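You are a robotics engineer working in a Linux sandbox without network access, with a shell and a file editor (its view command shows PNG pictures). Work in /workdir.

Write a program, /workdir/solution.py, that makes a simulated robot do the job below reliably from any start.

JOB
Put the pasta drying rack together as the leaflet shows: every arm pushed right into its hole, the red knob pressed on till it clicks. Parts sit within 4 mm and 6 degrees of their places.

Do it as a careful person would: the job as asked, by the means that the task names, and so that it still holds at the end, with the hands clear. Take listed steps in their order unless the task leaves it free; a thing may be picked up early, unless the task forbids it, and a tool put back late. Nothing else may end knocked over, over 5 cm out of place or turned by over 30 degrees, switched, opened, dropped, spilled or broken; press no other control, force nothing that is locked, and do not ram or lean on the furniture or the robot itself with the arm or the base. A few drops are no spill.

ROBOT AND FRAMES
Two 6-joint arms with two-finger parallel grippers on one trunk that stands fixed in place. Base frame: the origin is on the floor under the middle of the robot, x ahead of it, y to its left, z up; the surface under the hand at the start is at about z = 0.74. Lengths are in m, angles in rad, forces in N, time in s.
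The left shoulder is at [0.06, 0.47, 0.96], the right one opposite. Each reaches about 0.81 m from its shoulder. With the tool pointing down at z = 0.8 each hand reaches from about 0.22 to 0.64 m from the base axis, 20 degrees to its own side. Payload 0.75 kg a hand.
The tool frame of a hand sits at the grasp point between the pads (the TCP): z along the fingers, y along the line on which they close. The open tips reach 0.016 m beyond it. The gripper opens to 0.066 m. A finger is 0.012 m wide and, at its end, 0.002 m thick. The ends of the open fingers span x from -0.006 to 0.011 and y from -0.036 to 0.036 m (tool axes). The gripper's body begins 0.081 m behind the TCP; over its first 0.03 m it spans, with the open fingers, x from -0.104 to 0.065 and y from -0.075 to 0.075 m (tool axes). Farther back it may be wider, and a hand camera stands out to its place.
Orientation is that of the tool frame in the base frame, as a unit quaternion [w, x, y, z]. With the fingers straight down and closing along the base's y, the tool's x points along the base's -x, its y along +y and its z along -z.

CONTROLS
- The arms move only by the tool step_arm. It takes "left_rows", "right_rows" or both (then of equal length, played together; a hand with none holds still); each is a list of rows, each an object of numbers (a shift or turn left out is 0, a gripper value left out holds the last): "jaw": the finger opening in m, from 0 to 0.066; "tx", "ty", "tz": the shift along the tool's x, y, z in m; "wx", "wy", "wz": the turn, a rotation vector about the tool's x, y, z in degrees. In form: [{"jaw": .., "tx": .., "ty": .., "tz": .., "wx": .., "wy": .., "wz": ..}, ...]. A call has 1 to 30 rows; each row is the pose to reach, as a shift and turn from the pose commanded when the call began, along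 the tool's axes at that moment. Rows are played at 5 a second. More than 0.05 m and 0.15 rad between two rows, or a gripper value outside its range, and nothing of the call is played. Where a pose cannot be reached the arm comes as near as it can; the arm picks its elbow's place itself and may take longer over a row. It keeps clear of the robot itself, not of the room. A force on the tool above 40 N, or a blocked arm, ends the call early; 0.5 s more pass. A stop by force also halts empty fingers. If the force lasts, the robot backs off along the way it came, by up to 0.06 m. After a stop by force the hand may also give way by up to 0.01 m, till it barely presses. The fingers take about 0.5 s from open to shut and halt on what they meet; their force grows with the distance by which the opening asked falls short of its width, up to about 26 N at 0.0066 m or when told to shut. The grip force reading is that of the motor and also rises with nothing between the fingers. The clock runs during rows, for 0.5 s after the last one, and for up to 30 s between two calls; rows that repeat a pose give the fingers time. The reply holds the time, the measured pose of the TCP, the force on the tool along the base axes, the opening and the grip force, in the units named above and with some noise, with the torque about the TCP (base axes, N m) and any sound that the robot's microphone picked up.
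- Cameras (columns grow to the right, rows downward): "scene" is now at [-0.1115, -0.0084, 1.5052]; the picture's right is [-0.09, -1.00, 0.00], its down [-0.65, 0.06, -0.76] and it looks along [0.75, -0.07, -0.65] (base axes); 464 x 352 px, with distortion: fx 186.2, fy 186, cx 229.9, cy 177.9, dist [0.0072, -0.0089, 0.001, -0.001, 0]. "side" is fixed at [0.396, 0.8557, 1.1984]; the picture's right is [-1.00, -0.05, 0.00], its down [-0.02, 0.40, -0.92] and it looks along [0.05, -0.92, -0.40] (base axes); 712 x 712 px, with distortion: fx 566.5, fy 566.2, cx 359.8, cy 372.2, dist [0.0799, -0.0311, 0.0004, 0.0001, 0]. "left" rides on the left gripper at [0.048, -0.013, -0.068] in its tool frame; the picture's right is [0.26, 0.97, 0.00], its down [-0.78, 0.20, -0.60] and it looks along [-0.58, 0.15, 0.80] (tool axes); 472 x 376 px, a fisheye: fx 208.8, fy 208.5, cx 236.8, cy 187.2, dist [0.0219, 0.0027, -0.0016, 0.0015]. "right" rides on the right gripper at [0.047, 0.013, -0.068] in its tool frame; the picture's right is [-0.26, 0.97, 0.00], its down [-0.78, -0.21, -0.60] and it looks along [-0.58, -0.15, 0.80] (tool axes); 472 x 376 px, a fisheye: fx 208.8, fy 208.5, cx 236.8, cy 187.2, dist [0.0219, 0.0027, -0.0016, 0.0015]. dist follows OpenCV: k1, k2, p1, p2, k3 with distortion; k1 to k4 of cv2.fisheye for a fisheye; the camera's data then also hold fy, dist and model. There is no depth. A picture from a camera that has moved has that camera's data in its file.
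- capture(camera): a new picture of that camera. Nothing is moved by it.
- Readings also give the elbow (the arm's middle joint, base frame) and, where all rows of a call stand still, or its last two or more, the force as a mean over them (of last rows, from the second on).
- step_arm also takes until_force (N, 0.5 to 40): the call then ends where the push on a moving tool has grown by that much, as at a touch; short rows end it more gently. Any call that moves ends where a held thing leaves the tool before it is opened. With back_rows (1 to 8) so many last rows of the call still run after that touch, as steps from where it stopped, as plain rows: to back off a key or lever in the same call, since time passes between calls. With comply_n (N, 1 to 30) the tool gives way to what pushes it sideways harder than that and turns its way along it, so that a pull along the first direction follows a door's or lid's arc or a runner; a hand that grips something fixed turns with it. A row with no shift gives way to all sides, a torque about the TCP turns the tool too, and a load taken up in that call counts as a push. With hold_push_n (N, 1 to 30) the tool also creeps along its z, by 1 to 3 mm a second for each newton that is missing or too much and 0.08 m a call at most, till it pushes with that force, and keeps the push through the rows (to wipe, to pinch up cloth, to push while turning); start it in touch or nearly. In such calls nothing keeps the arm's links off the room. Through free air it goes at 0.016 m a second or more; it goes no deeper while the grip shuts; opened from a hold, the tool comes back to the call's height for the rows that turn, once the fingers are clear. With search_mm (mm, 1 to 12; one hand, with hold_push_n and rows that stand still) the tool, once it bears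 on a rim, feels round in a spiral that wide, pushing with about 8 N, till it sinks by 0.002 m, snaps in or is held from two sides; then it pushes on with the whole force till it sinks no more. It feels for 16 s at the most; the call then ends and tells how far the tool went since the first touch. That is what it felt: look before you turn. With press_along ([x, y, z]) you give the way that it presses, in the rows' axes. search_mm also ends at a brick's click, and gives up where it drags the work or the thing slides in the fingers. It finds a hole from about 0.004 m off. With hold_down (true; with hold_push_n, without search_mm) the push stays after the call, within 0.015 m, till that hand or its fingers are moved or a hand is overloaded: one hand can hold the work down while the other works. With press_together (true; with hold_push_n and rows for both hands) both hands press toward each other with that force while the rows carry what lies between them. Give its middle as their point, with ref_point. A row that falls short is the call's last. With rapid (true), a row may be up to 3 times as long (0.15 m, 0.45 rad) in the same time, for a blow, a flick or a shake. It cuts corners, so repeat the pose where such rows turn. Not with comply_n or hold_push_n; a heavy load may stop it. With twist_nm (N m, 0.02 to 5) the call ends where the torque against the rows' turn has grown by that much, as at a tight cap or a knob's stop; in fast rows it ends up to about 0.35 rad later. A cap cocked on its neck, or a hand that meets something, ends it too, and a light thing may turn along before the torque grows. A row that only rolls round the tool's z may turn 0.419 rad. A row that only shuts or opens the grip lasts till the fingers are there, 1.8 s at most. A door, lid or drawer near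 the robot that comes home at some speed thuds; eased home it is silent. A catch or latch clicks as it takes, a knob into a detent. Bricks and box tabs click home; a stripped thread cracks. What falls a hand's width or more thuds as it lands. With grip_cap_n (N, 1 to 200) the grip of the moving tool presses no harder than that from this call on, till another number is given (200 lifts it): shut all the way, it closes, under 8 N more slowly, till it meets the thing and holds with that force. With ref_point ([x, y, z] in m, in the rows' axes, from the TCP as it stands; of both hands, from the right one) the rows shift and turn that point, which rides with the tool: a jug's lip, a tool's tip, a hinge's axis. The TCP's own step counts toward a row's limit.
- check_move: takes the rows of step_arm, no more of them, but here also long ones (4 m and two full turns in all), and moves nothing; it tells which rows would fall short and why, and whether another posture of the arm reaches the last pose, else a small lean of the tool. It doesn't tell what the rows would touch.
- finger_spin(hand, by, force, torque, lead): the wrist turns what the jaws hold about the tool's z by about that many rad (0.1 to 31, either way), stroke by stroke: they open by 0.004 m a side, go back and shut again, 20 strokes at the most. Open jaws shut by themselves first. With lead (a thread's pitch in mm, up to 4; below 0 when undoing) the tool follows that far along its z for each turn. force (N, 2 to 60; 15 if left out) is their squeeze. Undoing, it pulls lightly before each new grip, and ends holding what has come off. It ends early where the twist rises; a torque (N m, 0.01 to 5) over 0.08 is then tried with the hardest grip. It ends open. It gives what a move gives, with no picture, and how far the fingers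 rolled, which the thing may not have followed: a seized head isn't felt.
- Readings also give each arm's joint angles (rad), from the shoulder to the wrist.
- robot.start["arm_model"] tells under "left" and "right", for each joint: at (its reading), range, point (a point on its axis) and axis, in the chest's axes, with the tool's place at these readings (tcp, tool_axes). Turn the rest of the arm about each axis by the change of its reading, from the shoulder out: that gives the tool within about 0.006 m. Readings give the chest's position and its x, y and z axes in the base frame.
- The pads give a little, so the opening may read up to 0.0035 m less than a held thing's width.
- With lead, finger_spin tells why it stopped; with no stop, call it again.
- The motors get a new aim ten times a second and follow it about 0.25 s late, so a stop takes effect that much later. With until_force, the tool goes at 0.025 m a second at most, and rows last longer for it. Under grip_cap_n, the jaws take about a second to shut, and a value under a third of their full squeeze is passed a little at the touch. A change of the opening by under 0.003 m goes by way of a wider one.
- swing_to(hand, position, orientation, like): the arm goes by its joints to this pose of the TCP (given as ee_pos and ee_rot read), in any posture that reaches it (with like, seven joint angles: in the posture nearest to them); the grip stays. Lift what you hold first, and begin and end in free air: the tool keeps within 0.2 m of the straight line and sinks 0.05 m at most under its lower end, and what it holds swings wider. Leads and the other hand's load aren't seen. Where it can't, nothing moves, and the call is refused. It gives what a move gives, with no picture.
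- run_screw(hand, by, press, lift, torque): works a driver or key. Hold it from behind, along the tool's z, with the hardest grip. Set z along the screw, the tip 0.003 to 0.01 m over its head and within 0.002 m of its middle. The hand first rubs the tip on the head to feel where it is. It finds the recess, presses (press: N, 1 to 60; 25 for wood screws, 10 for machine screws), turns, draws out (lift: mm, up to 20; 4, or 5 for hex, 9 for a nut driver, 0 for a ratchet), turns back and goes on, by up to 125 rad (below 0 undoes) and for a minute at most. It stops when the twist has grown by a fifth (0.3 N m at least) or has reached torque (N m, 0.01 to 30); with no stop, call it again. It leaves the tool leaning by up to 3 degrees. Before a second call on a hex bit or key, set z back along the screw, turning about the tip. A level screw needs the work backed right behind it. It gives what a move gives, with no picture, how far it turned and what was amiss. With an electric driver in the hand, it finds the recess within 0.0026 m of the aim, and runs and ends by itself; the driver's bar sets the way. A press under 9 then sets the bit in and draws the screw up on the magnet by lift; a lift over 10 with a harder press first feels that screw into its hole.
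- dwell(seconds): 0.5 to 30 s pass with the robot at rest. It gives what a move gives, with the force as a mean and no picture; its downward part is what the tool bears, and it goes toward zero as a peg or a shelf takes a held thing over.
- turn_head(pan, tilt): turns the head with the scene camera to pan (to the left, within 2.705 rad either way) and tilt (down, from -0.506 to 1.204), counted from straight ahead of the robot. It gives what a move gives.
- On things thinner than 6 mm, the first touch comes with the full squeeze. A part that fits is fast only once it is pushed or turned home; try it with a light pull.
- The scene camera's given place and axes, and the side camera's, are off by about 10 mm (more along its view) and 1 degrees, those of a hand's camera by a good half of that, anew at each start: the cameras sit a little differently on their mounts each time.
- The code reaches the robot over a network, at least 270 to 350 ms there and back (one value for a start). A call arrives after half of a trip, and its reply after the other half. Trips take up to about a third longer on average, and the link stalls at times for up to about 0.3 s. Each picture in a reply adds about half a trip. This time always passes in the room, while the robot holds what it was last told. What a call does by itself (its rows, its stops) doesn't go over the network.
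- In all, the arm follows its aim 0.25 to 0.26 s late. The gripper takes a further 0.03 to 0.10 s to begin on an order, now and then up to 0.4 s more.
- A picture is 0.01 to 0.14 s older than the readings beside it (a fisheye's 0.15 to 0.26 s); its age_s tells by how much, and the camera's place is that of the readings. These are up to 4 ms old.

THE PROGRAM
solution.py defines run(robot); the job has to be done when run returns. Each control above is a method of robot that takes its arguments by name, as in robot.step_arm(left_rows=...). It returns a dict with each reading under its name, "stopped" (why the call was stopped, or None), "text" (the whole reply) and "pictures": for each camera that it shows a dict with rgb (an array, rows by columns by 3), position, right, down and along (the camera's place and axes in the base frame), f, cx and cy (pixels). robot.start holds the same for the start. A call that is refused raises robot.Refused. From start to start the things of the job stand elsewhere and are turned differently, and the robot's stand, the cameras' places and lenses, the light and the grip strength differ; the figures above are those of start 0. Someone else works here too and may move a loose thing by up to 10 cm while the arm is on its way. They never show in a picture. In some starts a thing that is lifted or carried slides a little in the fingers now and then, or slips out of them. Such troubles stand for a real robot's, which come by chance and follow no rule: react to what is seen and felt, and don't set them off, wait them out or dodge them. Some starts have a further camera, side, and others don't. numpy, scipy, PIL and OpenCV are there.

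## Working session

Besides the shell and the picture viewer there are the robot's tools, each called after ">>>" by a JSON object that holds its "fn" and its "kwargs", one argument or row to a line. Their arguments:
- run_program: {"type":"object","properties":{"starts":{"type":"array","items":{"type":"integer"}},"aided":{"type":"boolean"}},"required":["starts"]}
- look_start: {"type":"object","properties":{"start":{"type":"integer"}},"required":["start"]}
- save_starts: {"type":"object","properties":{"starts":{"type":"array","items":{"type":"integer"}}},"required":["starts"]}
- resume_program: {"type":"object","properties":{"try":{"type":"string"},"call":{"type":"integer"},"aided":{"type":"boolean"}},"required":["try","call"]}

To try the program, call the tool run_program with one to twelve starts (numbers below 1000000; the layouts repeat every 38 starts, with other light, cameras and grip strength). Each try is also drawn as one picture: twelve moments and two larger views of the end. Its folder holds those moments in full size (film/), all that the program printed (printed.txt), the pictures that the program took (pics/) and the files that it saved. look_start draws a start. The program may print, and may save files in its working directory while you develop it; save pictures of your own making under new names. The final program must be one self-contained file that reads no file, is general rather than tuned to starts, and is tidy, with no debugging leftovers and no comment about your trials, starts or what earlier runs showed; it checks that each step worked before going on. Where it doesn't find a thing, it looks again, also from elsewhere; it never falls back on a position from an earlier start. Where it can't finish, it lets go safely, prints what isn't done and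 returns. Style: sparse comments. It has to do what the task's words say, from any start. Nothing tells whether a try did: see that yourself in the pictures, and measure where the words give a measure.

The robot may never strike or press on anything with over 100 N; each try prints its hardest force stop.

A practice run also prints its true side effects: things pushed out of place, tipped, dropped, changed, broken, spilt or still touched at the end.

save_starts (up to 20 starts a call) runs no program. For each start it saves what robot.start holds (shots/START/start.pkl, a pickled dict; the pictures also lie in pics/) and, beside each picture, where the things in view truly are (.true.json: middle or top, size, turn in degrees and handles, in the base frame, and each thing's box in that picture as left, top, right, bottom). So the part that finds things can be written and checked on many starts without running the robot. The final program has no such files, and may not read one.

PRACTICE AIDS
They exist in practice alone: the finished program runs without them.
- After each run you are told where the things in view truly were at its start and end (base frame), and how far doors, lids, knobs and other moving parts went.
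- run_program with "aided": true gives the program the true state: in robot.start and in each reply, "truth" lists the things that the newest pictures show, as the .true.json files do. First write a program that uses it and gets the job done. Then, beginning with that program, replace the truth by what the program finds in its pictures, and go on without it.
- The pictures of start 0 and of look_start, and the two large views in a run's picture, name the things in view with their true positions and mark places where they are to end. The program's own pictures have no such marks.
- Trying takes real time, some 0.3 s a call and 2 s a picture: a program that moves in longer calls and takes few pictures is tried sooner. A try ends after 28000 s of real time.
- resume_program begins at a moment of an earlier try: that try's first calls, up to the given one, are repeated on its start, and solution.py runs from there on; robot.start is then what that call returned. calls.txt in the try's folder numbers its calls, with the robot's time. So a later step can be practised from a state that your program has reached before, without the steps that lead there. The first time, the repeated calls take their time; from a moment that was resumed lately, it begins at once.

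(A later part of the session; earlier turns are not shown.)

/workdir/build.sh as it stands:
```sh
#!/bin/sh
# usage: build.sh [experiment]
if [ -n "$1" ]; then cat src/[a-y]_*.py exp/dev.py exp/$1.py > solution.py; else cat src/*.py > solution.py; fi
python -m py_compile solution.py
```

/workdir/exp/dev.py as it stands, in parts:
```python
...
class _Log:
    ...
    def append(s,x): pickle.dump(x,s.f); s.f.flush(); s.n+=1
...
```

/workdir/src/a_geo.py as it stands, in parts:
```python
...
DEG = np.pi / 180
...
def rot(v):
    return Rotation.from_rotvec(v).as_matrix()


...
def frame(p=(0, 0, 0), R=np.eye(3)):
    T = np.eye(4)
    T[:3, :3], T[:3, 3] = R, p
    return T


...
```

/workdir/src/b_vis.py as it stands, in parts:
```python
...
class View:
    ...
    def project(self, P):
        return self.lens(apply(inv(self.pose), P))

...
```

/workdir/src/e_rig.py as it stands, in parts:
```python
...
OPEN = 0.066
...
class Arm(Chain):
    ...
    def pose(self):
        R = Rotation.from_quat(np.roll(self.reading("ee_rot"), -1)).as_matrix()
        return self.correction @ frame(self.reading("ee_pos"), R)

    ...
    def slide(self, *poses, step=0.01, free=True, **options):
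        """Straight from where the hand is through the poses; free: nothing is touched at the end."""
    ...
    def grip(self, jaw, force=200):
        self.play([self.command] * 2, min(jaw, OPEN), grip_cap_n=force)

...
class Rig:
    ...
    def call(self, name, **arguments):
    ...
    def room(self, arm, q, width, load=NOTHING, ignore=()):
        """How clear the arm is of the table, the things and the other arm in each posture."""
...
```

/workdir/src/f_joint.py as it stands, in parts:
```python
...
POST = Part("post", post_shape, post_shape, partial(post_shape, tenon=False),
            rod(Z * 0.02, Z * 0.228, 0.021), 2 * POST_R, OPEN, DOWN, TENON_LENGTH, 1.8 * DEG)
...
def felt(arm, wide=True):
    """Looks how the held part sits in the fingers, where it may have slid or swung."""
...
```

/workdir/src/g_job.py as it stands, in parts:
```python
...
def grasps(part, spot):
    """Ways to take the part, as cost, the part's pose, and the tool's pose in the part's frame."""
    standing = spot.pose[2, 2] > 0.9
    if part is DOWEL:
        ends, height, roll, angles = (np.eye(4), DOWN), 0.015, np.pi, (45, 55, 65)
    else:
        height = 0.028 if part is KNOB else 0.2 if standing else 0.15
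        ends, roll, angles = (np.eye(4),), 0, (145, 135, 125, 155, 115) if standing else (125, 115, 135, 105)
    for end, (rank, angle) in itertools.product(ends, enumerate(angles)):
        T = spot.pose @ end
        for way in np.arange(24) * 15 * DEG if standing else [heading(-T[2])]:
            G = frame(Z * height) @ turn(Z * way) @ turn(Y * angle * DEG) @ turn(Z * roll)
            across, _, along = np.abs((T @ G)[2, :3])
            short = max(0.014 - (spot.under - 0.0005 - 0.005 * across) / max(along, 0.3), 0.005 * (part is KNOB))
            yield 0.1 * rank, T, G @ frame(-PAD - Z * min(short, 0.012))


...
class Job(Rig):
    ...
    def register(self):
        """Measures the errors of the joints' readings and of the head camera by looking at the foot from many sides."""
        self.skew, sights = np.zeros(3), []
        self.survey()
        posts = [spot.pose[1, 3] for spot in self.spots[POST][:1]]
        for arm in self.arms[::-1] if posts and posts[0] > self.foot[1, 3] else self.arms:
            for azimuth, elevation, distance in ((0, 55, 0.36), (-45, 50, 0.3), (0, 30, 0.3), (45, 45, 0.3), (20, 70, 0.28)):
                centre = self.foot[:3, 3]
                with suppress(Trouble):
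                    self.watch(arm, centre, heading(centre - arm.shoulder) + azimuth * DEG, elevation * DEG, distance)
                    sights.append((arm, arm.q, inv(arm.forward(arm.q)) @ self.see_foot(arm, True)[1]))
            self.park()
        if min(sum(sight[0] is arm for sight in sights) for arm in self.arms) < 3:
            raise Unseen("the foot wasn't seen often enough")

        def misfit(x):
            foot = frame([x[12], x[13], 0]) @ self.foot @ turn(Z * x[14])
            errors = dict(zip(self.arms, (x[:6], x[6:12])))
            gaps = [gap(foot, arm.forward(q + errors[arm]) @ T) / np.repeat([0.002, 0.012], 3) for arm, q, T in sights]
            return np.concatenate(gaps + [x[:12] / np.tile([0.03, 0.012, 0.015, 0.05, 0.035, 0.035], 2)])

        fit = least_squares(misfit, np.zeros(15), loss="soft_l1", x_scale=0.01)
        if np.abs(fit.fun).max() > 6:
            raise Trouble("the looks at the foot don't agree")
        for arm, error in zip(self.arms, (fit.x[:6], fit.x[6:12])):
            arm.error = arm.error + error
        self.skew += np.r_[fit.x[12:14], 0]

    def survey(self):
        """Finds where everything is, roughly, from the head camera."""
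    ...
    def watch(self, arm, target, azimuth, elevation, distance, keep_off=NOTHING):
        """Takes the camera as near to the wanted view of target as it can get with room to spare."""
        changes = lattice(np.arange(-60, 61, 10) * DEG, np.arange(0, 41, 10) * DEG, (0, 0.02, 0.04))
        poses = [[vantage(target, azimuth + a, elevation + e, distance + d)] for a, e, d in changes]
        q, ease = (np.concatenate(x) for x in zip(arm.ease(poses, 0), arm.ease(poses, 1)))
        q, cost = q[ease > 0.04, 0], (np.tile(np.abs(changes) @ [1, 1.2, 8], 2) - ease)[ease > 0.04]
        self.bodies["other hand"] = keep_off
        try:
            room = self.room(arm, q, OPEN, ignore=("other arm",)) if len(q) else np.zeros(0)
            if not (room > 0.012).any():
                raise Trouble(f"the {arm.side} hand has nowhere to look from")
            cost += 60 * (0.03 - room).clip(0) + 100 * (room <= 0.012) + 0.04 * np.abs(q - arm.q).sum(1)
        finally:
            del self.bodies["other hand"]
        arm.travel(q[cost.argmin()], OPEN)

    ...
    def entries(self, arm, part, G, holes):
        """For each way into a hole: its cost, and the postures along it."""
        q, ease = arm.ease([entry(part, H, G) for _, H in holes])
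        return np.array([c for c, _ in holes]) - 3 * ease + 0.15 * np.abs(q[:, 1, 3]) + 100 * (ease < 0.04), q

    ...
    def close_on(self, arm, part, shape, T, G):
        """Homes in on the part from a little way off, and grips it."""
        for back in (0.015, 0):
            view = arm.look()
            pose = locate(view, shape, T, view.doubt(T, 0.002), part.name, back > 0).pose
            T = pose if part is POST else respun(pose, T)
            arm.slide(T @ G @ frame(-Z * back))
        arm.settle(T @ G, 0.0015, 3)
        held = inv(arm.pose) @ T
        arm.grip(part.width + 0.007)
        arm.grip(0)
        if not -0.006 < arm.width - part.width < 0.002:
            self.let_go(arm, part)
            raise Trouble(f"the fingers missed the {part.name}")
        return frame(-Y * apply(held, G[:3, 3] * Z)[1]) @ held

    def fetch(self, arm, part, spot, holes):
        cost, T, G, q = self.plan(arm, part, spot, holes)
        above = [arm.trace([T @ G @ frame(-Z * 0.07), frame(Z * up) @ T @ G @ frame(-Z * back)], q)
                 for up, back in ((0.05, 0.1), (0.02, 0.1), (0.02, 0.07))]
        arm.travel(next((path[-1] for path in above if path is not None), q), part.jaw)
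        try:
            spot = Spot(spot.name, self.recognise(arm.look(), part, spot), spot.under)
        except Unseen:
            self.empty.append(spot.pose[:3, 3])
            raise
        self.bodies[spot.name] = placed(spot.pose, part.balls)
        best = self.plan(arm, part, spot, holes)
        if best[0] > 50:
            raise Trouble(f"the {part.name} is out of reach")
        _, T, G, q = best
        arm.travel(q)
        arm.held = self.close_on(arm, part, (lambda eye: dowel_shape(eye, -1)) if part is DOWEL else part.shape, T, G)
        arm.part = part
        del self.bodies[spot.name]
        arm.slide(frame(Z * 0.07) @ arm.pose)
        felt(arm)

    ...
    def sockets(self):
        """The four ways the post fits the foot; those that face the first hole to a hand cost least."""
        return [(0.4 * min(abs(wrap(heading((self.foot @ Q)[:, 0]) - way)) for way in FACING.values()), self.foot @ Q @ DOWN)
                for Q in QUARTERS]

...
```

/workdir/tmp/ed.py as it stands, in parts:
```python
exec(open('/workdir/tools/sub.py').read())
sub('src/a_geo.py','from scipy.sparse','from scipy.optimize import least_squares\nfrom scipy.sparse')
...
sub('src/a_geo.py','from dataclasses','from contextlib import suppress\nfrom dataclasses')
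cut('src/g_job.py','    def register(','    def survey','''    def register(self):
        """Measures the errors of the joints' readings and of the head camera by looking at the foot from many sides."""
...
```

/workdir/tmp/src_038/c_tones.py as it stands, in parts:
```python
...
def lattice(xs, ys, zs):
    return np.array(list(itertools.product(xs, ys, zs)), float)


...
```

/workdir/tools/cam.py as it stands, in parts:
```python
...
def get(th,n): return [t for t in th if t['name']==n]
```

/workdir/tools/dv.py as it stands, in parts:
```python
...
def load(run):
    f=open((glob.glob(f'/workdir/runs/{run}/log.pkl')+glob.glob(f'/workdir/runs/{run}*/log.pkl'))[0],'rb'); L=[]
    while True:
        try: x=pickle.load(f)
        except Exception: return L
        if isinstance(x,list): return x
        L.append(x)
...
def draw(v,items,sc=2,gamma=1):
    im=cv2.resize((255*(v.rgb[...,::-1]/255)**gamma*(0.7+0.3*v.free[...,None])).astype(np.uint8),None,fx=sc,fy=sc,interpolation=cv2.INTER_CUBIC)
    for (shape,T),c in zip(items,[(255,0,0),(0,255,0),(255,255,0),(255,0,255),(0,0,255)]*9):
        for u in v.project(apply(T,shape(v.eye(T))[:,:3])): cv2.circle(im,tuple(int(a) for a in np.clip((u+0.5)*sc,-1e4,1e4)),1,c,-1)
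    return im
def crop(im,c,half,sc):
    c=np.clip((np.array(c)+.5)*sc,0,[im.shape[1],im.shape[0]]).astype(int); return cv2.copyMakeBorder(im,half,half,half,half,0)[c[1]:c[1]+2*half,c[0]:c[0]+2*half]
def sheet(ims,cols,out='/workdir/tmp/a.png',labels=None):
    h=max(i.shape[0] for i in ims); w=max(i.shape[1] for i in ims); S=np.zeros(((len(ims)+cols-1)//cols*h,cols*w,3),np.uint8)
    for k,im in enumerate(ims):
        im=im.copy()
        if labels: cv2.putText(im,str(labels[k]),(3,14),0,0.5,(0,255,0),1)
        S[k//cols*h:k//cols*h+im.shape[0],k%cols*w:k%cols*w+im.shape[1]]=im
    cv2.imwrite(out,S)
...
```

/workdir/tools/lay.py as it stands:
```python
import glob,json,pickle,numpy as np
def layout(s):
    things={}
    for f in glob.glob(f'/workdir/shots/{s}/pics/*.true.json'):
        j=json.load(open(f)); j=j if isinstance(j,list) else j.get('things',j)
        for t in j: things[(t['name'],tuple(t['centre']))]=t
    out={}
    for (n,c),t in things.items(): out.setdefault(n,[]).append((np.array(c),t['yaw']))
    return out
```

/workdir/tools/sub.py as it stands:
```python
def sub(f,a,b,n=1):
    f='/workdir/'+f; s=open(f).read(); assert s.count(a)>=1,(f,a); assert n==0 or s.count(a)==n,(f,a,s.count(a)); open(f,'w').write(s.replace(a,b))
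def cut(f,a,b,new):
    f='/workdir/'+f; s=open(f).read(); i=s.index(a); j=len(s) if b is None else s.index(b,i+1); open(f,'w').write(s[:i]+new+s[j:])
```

View /workdir/tmp/a.png

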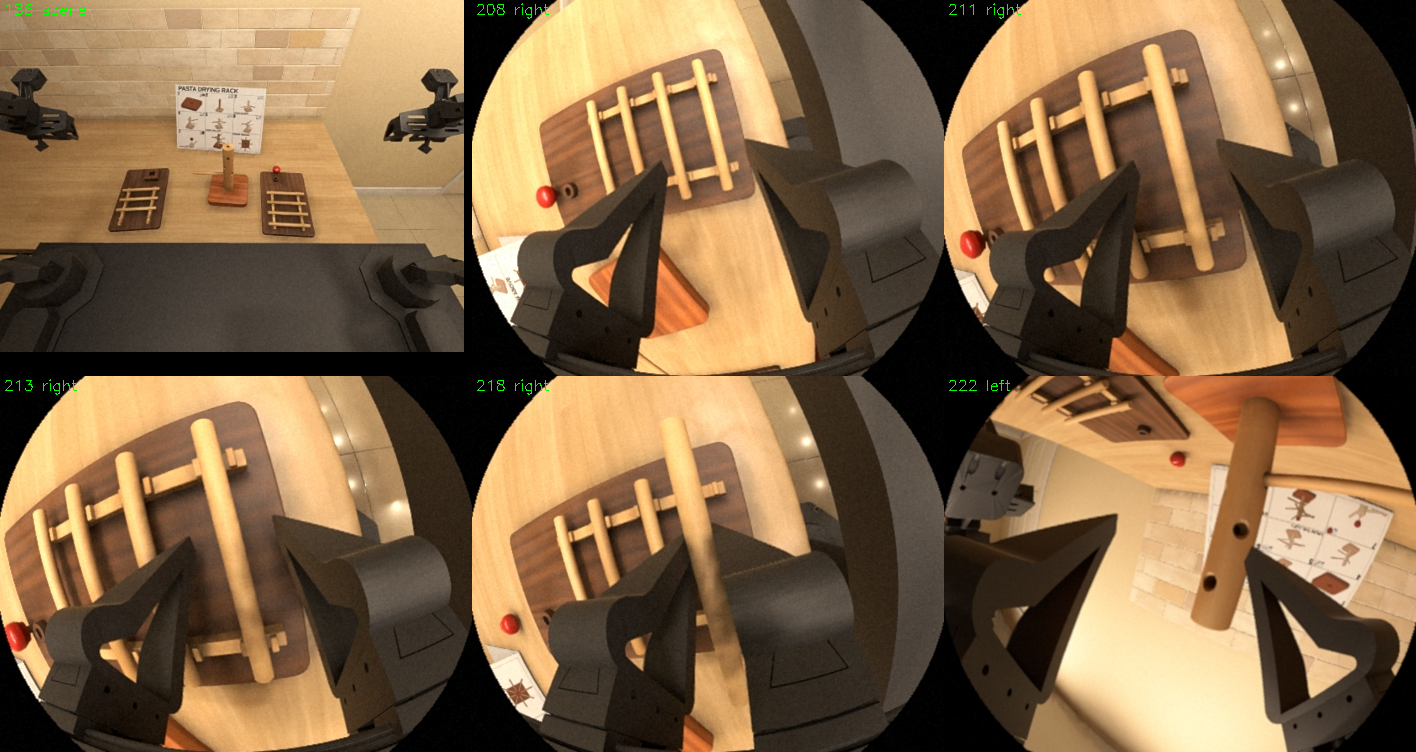

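```bash
cd /workdir; cat > tmp/q.py <<'E'
exec(open('/workdir/tools/dv.py').read())
exec(open('/workdir/tools/lay.py').read())
L=load('039_start31')
ims=[];lab=[]
last=None
for i,l in enumerate(L):
    if l[0]=='capture':
        c=list(l[2]['pictures'])[0]; t=[t for t in l[2]['truth'] if t['name']=='top knob']
        if t and t[0]['centre']!=last: print(i,c,t[0]); last=t[0]['centre']
        if t and i in (11,14,16,24,31,189,208,211,213,218):
            v=View(l[2]['pictures'][c]); ims.append(crop(draw(v,[],5),v.project(np.array([0.53,-.197,.77])),150,5)); lab.append(f'{i} {c}')
sheet(ims,5,labels=lab)
print(L[0][2]['truth'])
for s in range(38):
    o=layout(s); k=o.get('top knob'); b=[n for n in o if 'board' in n or 'tray' in n]
    if k:
        out=[]
        for n in b:
            for c,y in o[n]:
                d=rot(-Z*y*DEG)@(k[0][0]-c)
                if norm(d)<.2: out.append((d*1000).round().tolist())
        print(s,k[0][0],out)
E
python tmp/q.py | cut -c1-600
```

```text
8 left {'name': 'top knob', 'centre': [0.545, -0.197, 0.773], 'size': [0.035, 0.035, 0.043], 'yaw': -114.0, 'tilt': 0, 'foot_top_z': [0.752, 0.795]}
218 right {'name': 'top knob', 'centre': [0.639, -0.198, 0.758], 'size': [0.035, 0.035, 0.043], 'yaw': -84.0, 'tilt': 103, 'foot_top_z': [0.73, 0.785]}
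[{'name': 'rack foot', 'centre': [0.359, 0.084, 0.753], 'size': [0.16, 0.16, 0.026], 'yaw': 66.0, 'tilt': 0, 'foot_top_z': [0.74, 0.766]}, {'name': 'rack post', 'centre': [0.541, 0.228, 0.862], 'size': [0.04, 0.04, 0.245], 'yaw': 101.0, 'tilt': 0, 'foot_top_z': [0.74, 0.985]}, {'name': 'drying arm', 'centre': [0.297, 0.365, 0.77], 'size': [0.15, 0.012, 0.012], 'yaw': -86.0, 'tilt': 11, 'foot_top_z': [0.763, 0.777]}, {'name': 'drying arm', 'centre': [0.277, -0.209, 0.77], 'size': [0.15, 0.012, 0.012], 'yaw': -93.0, 'tilt': 11, 'foot_top_z': [0.763, 0.777]}, {'name': 'drying arm', 'centre': [0.3
0 [ 0.615 -0.248  0.773] [[-4.0, 91.0, 19.0]]
1 [ 0.65  -0.32   0.761] [[-50.0, 175.0, 7.0]]
2 [ 0.658 -0.237  0.761] [[-3.0, 191.0, 7.0]]
3 [ 0.73  -0.298  0.773] [[26.0, 129.0, 19.0]]
4 [ 0.626 -0.32   0.773] [[30.0, 119.0, 19.0]]
5 [ 0.605 -0.394  0.773] [[45.0, 143.0, 19.0]]
6 [ 0.618 -0.183  0.773] [[-53.0, 81.0, 19.0]]
7 [ 0.611 -0.184  0.773] [[5.0, 148.0, 19.0]]
8 [ 0.64  -0.178  0.773] [[-34.0, 138.0, 19.0]]
9 [ 0.636 -0.175  0.773] [[1.0, 149.0, 19.0]]
10 [ 0.517 -0.327  0.773] [[-3.0, 117.0, 19.0]]
11 [ 0.571 -0.167  0.773] [[-22.0, 140.0, 19.0]]
12 [ 0.51  -0.308  0.773] [[-12.0, 85.0, 19.0]]
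13 [ 0.579 -0.309  0.773] [[47.0, 125.0, 19.0]]
14 [ 0.576 -0.239  0.773] [[-55.0, 79.0, 19.0]]
15 [ 0.521 -0.386  0.773] [[60.0, 134.0, 19.0]]
16 [ 0.657 -0.296  0.761] []
17 [ 0.53  -0.225  0.773] [[9.0, 105.0, 19.0]]
18 [ 0.614 -0.175  0.773] [[30.0, 132.0, 19.0]]
19 [ 0.6   -0.281  0.761] [[27.0, 178.0, 7.0]]
20 [ 0.631 -0.31   0.773] []
21 [ 0.739 -0.27   0.761] [[0.0, 164.0, 7.0]]
22 [ 0.617 -0.266  0.773] [[-4.0, 142.0, 19.0]]
23 [ 0.591 -0.293  0.773] []
24 [ 0.611 -0.363  0.761] [[-7.0, 186.0, 7.0]]
25 [ 0.707 -0.278  0.758] []
26 [ 0.621 -0.19   0.761] [[-59.0, 170.0, 7.0]]
27 [ 0.595 -0.385  0.773] [[57.0, 154.0, 19.0]]
28 [ 0.555 -0.375  0.773] []
29 [ 0.554 -0.26   0.773] [[-60.0, 129.0, 19.0]]
30 [ 0.623 -0.289  0.773] [[12.0, 127.0, 19.0]]
31 [ 0.545 -0.197  0.773] [[-27.0, 143.0, 19.0]]
32 [ 0.554 -0.338  0.773] [[68.0, 129.0, 19.0]]
33 [ 0.614 -0.296  0.773] [[-65.0, 149.0, 19.0]]
34 [ 0.597 -0.406  0.773] [[65.0, 115.0, 19.0]]
35 [ 0.675 -0.311  0.761] []
36 [ 0.603 -0.257  0.773] [[44.0, 151.0, 19.0]]
37 [ 0.717 -0.209  0.773] [[-64.0, 124.0, 19.0]]
```

View /workdir/tmp/a.png

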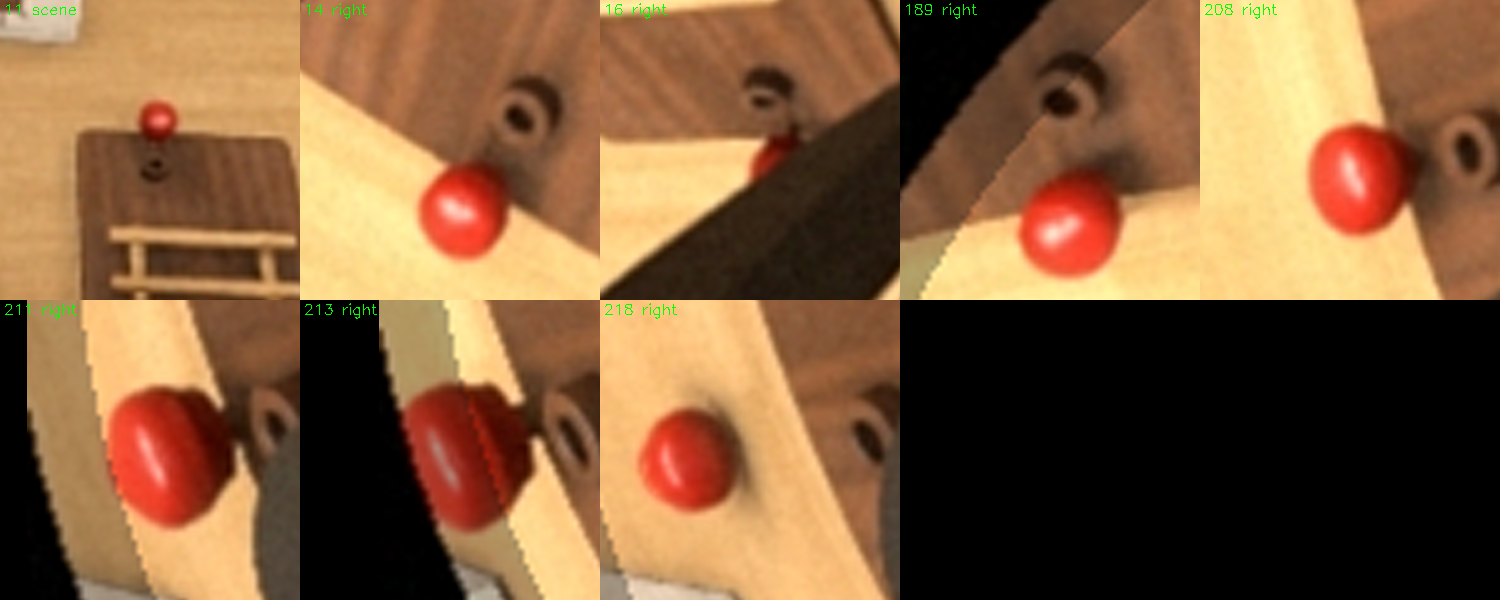

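```bash
cd /workdir; cat tmp/reach.py | head -30; grep -n "SURVEY\|TROUBLE\|errors\|place\|gripped" runs/039_start23/dev.txt | cut -c1-220 | head -30; cat > tmp/q.py <<'E'
exec(open('/workdir/tools/dv.py').read())
for r in sorted(glob.glob('/workdir/runs/039*')):
    L=load(r.split('/')[-1]); known=[]
    for i,l in enumerate(L):
        if l[0]=='capture':
            for t in l[2]['truth']:
                if 'tray' in t['name'] or 'board' in t['name']:
                    c=np.r_[t['centre'][:2],t['yaw']]
                    k=[j for j,x in enumerate(known) if norm(x[:2]-c[:2])<.1]
                    if not k: known.append(c)
                    elif np.abs(known[k[0]]-c).max()>0: print(r[-8:],i,t['name'],known[k[0]],(c-known[k[0]])*[1000,1000,1]); known[k[0]]=c
E
python tmp/q.py
```

```text
exec(open('/workdir/tools/dv.py').read())
class R: start=pickle.load(open('/workdir/shots/0/start.pkl','rb')); Refused=Exception
j=Job(R()); got={}
for a in j.arms: a.travel=lambda q,jaw=None,a=a: got.__setitem__('q',q)
def dev(w,target,az,el):
    T=w.forward(got['q']); eye=apply(T,[.048,0,-.068]); d=target-eye
    return wrap(heading(d)-az)/DEG,(np.arctan2(-d[2],norm(d[:2]))-el)/DEG,norm(d)
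arm,w=j.left,j.right
for y in(-0.08,-0.04,0,0.04,0.08):
  for x in(0.38,0.42,0.46,0.5,0.54):
    out=[]
    for i in(0,4,7):
      for off in(-20,20):
        j.count=i; j.foot=frame([x,y,FOOT_TOP]); j.slabs=[(j.foot,(.08,.08))]; j.bodies={}
        j.note_rack(frame([x,y,FOOT_TOP-.02],rot(Z*(FACING['left']+off*DEG-135*DEG*i))))
        G=next(grasps(DOWEL,Spot("",frame(R=aim(0,0)),0.018)))[2]; H=j.rack@HOLES[i]
        q,e=arm.ease([entry(DOWEL,H,G)]); hand=arm.forward(q[0,0]); t=apply(H,-Z*.025)+Z*.02; az=heading(hand[:3,2])+80*DEG
        try:
            j.watch(w,t,heading(hand[:3,2])-80*DEG*arm.flip[1],8*DEG,.15,np.vstack(arm.body(q[0],0.01,placed(inv(G),DOWEL.balls)))); s='%3.0f,%2.0f'%dev(w,t,heading(hand[:3,2])-80*DEG*arm.flip[1],8*DEG)[:2]
        except Trouble: s='  none'
        out.append('%5.2f %s'%(e[0],s))
    print('%.2f %5.2f'%(x,y),' | '.join(out))
3:  11 SURVEY t=13 real=13 foot [ 0.432 -0.072] [([0.415, -0.066, 0.753], 38.0, 0)] {'arm': 8, 'knob': 1, 'post': 2} {}
23:  35   errors [array([-2. , -0.2, -0.2,  1.5,  0.4, -1. ]), array([ 1.4, -0. , -0.2, -3.6, -3.1,  1.7])] [-0.0042  0.0092  0.    ]
25:  36 SURVEY t=52 real=52 foot [ 0.436 -0.056] [([0.415, -0.066, 0.753], 38.0, 0)] {'arm': 8, 'knob': 1, 'post': 2} {}
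26:  36   place [0.46  0.    0.766]
31:  49 SURVEY t=77 real=68 foot [0.464 0.   ] [([0.446, -0.012, 0.753], 36.0, 0)] {'arm': 8, 'knob': 1, 'post': 3} {}
32:  49 TROUBLE Trouble('the post is out of reach') [('set_post', 1409), ('fetch_any', 1318)]
33:  56 SURVEY t=88 real=75 foot [ 0.456 -0.004] [([0.446, -0.012, 0.753], 36.0, 0)] {'arm': 8, 'knob': 1, 'post': 3} {}
34:  56 TROUBLE Trouble('the post is out of reach') [('set_post', 1409), ('fetch_any', 1318)]
35:  63 SURVEY t=99 real=82 foot [0.464 0.   ] [([0.446, -0.012, 0.753], 36.0, 0)] {'arm': 8, 'knob': 1, 'post': 2} {}
37:  66 TROUBLE Trouble('the post is out of reach') [('set_post', 1409), ('fetch_any', 1319), ('fetch', 1302)]
38:  74 SURVEY t=117 real=94 foot [0.464 0.   ] [([0.446, -0.012, 0.753], 36.0, 0)] {'arm': 8, 'knob': 1, 'post': 2} {}
40:  77 TROUBLE Trouble('the post is out of reach') [('set_post', 1409), ('fetch_any', 1319), ('fetch', 1302)]
41:  85 SURVEY t=135 real=107 foot [0.464 0.   ] [([0.446, -0.012, 0.753], 36.0, 0)] {'arm': 8, 'knob': 1, 'post': 3} {}
44:  95   gripped right post 0.0378 [-0.4  0.   0.1  0.2 -0.1 -0.1]
49: 102 TROUBLE Trouble('the right arm was stopped on its way: stopped (right hand): the force on the tool passed its limit at 40 N (the readings are from after the stop); the commanded pose is now the measured one') [('
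50: 110 SURVEY t=175 real=144 foot [0.464 0.   ] [([0.446, -0.012, 0.753], 36.0, 0)] {'arm': 8, 'knob': 1, 'post': 0} {}
69: 141 SURVEY t=217 real=188 foot [ 0.456 -0.008] [([0.446, -0.012, 0.753], 36.0, 0)] {'arm': 8, 'knob': 1, 'post': 0} {}
72: 151   gripped right post 0.0387 [ 0.5 -0.   0.2  0.1  0.1  0.1]
76: 172   gripped right arm 0.0086 [-0.9  0.   0.1  0.3 -0.1 -0.2]
99: 214 SURVEY t=321 real=272 foot [ 0.464 -0.004] [([0.451, -0.013, 0.753], 80.0, 0)] {'arm': 7, 'knob': 1, 'post': 0} {0: 28.4}
102: 225   gripped right post 0.0384 [-0.1  0.   0.6  0.3  0.1 -0.3]
106: 244   gripped left arm 0.0106 [-0.1  0.   1.   0.   0.1 -0. ]
_start13 132 drying board [  0.449   0.326 -99.   ] [-2.  1.  0.]
_start13 210 drying board [  0.457  -0.256 -93.   ] [2. 0. 0.]
_start16 108 drying board [  0.461  -0.254 -92.   ] [2. 0. 1.]
9_start2 139 drying board [  0.441   0.318 -86.   ] [-1.  0.  0.]
_start31 218 drying board [  0.401  -0.216 -93.   ] [ 0. -1.  0.]
```

```bash
cd /workdir; cat > tools/fake.py <<'E'
exec(open('/workdir/tools/dv.py').read())
def job_at(run,call):
    """Job with the state saved at the last STEP before call; pictures come from the log at call."""
    L=load(run); S=pickle.load(open(glob.glob(f'/workdir/runs/{run}/states.pkl')[0],'rb'))
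    class R: start=[l[2] for l in L[:call+1] if 'left_ee_pos' in l[2]][-1]; Refused=Exception
    j=Job(R()); name,a,st=pickle.loads(S[max(k for k in S if k<=call)])
    for arm,d in zip(j.arms,st.pop('arms')): arm.__dict__.update(d)
    j.__dict__.update(st); j.park=lambda:None; j.picture=lambda c:L[call][2]['pictures'][c]; j.L=L
    return j
E
cat > tmp/q.py <<'E'
exec(open('/workdir/tools/fake.py').read())
j=job_at('039_start23',49); j.survey()
for s in j.spots[POST]: print(s.pose[:3,3])
spot=j.spots[POST][0]
for arm in j.arms:
    options=list(grasps(POST,spot))
    q,ease=arm.ease([[T @ G @ frame(-Z * 0.04), T @ G, frame(Z * 0.07) @ T @ G] for _, T, G in options])
    for k in np.flatnonzero(ease>-0.05):
        c,T,G=options[k]; print(arm.side,k//24,k%24,'%.2f'%ease[k],j.entries(arm,POST,G,j.sockets())[0].round(1),q[k,1].round(2),j.room(arm,q[k],OPEN,ignore=(spot.name,'other arm')).min().round(3))
print([ (t['name'],t['centre']) for t in j.L[49][2]['truth'] if 'arm' not in t['name']])
E
python tmp/q.py
```

```text
[0.664 0.    0.743]
[ 0.764 -0.004  0.743]
[ 0.564 -0.004  0.743]
left 4 21 0.02 [ -0.4 103.3 103.5  -0.5] [ 0.62  1.02  0.66  0.43  0.36 -0.47] 0.041
left 4 22 0.02 [ -0.1 103.7 102.9  -0.5] [ 0.7   1.03  0.65 -0.46  0.37  0.51] 0.04
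right 4 2 0.02 [ -0.1 102.4 104.  100.5] [ 0.7   1.03  0.65 -0.46  0.37  0.51] 0.04
right 4 3 0.02 [ -0.4 103.  103.7  -0.3] [ 0.62  1.02  0.66  0.43  0.36 -0.47] 0.041
[('rack foot', [0.446, -0.012, 0.753]), ('rack post', [0.656, -0.019, 0.862]), ('top knob', [0.591, -0.293, 0.773]), ('drying board', [0.495, -0.367, 0.754])]
```

```bash
cd /workdir; cp -r src tmp/src_039; cat > tmp/e.py <<'E'
exec(open('/workdir/tools/sub.py').read())
g='src/g_job.py'
sub(g,'(145, 135, 125, 155, 115) if standing','(145, 135, 125, 155, 115, 105) if standing')
sub(g,'''        changes = lattice(np.arange(-60, 61, 10) * DEG, np.arange(0, 41, 10) * DEG, (0, 0.02, 0.04))
''','''        tilts = [e for e in np.arange(-30, 41, 10) * DEG if e >= 0 or elevation + e > 28 * DEG]
        changes = lattice(np.arange(-60, 61, 10) * DEG, tilts, distance * np.array([0, 0.14, 0.28]))
''')
sub(g,'for arm in self.arms) < 3:','for arm in self.arms) < 2:')
sub(g,'T @ G, frame(Z * 0.07) @ T @ G] for','T @ G, frame(Z * 0.05) @ T @ G] for')
sub(g,'''        arm.grip(part.width + 0.007)
        arm.grip(0)
        if not -0.006 < arm.width - part.width < 0.002:''','''        arm.grip(part.width + 0.007)
        arm.grip(0, 200 if part is POST else 4)
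        if not -0.006 < arm.width - part.width < 0.003:''')
sub(g,'''        arm.slide(frame(Z * 0.07) @ arm.pose)
        felt(arm)''','''        above = frame(Z * 0.05) @ arm.pose
        arm.slide(frame(Z * 0.02) @ arm.pose, step=0.004)
        arm.grip(0)
        arm.slide(above)
        felt(arm)''')
E
python tmp/e.py; ./build.sh full
```

```text
(no output)
```

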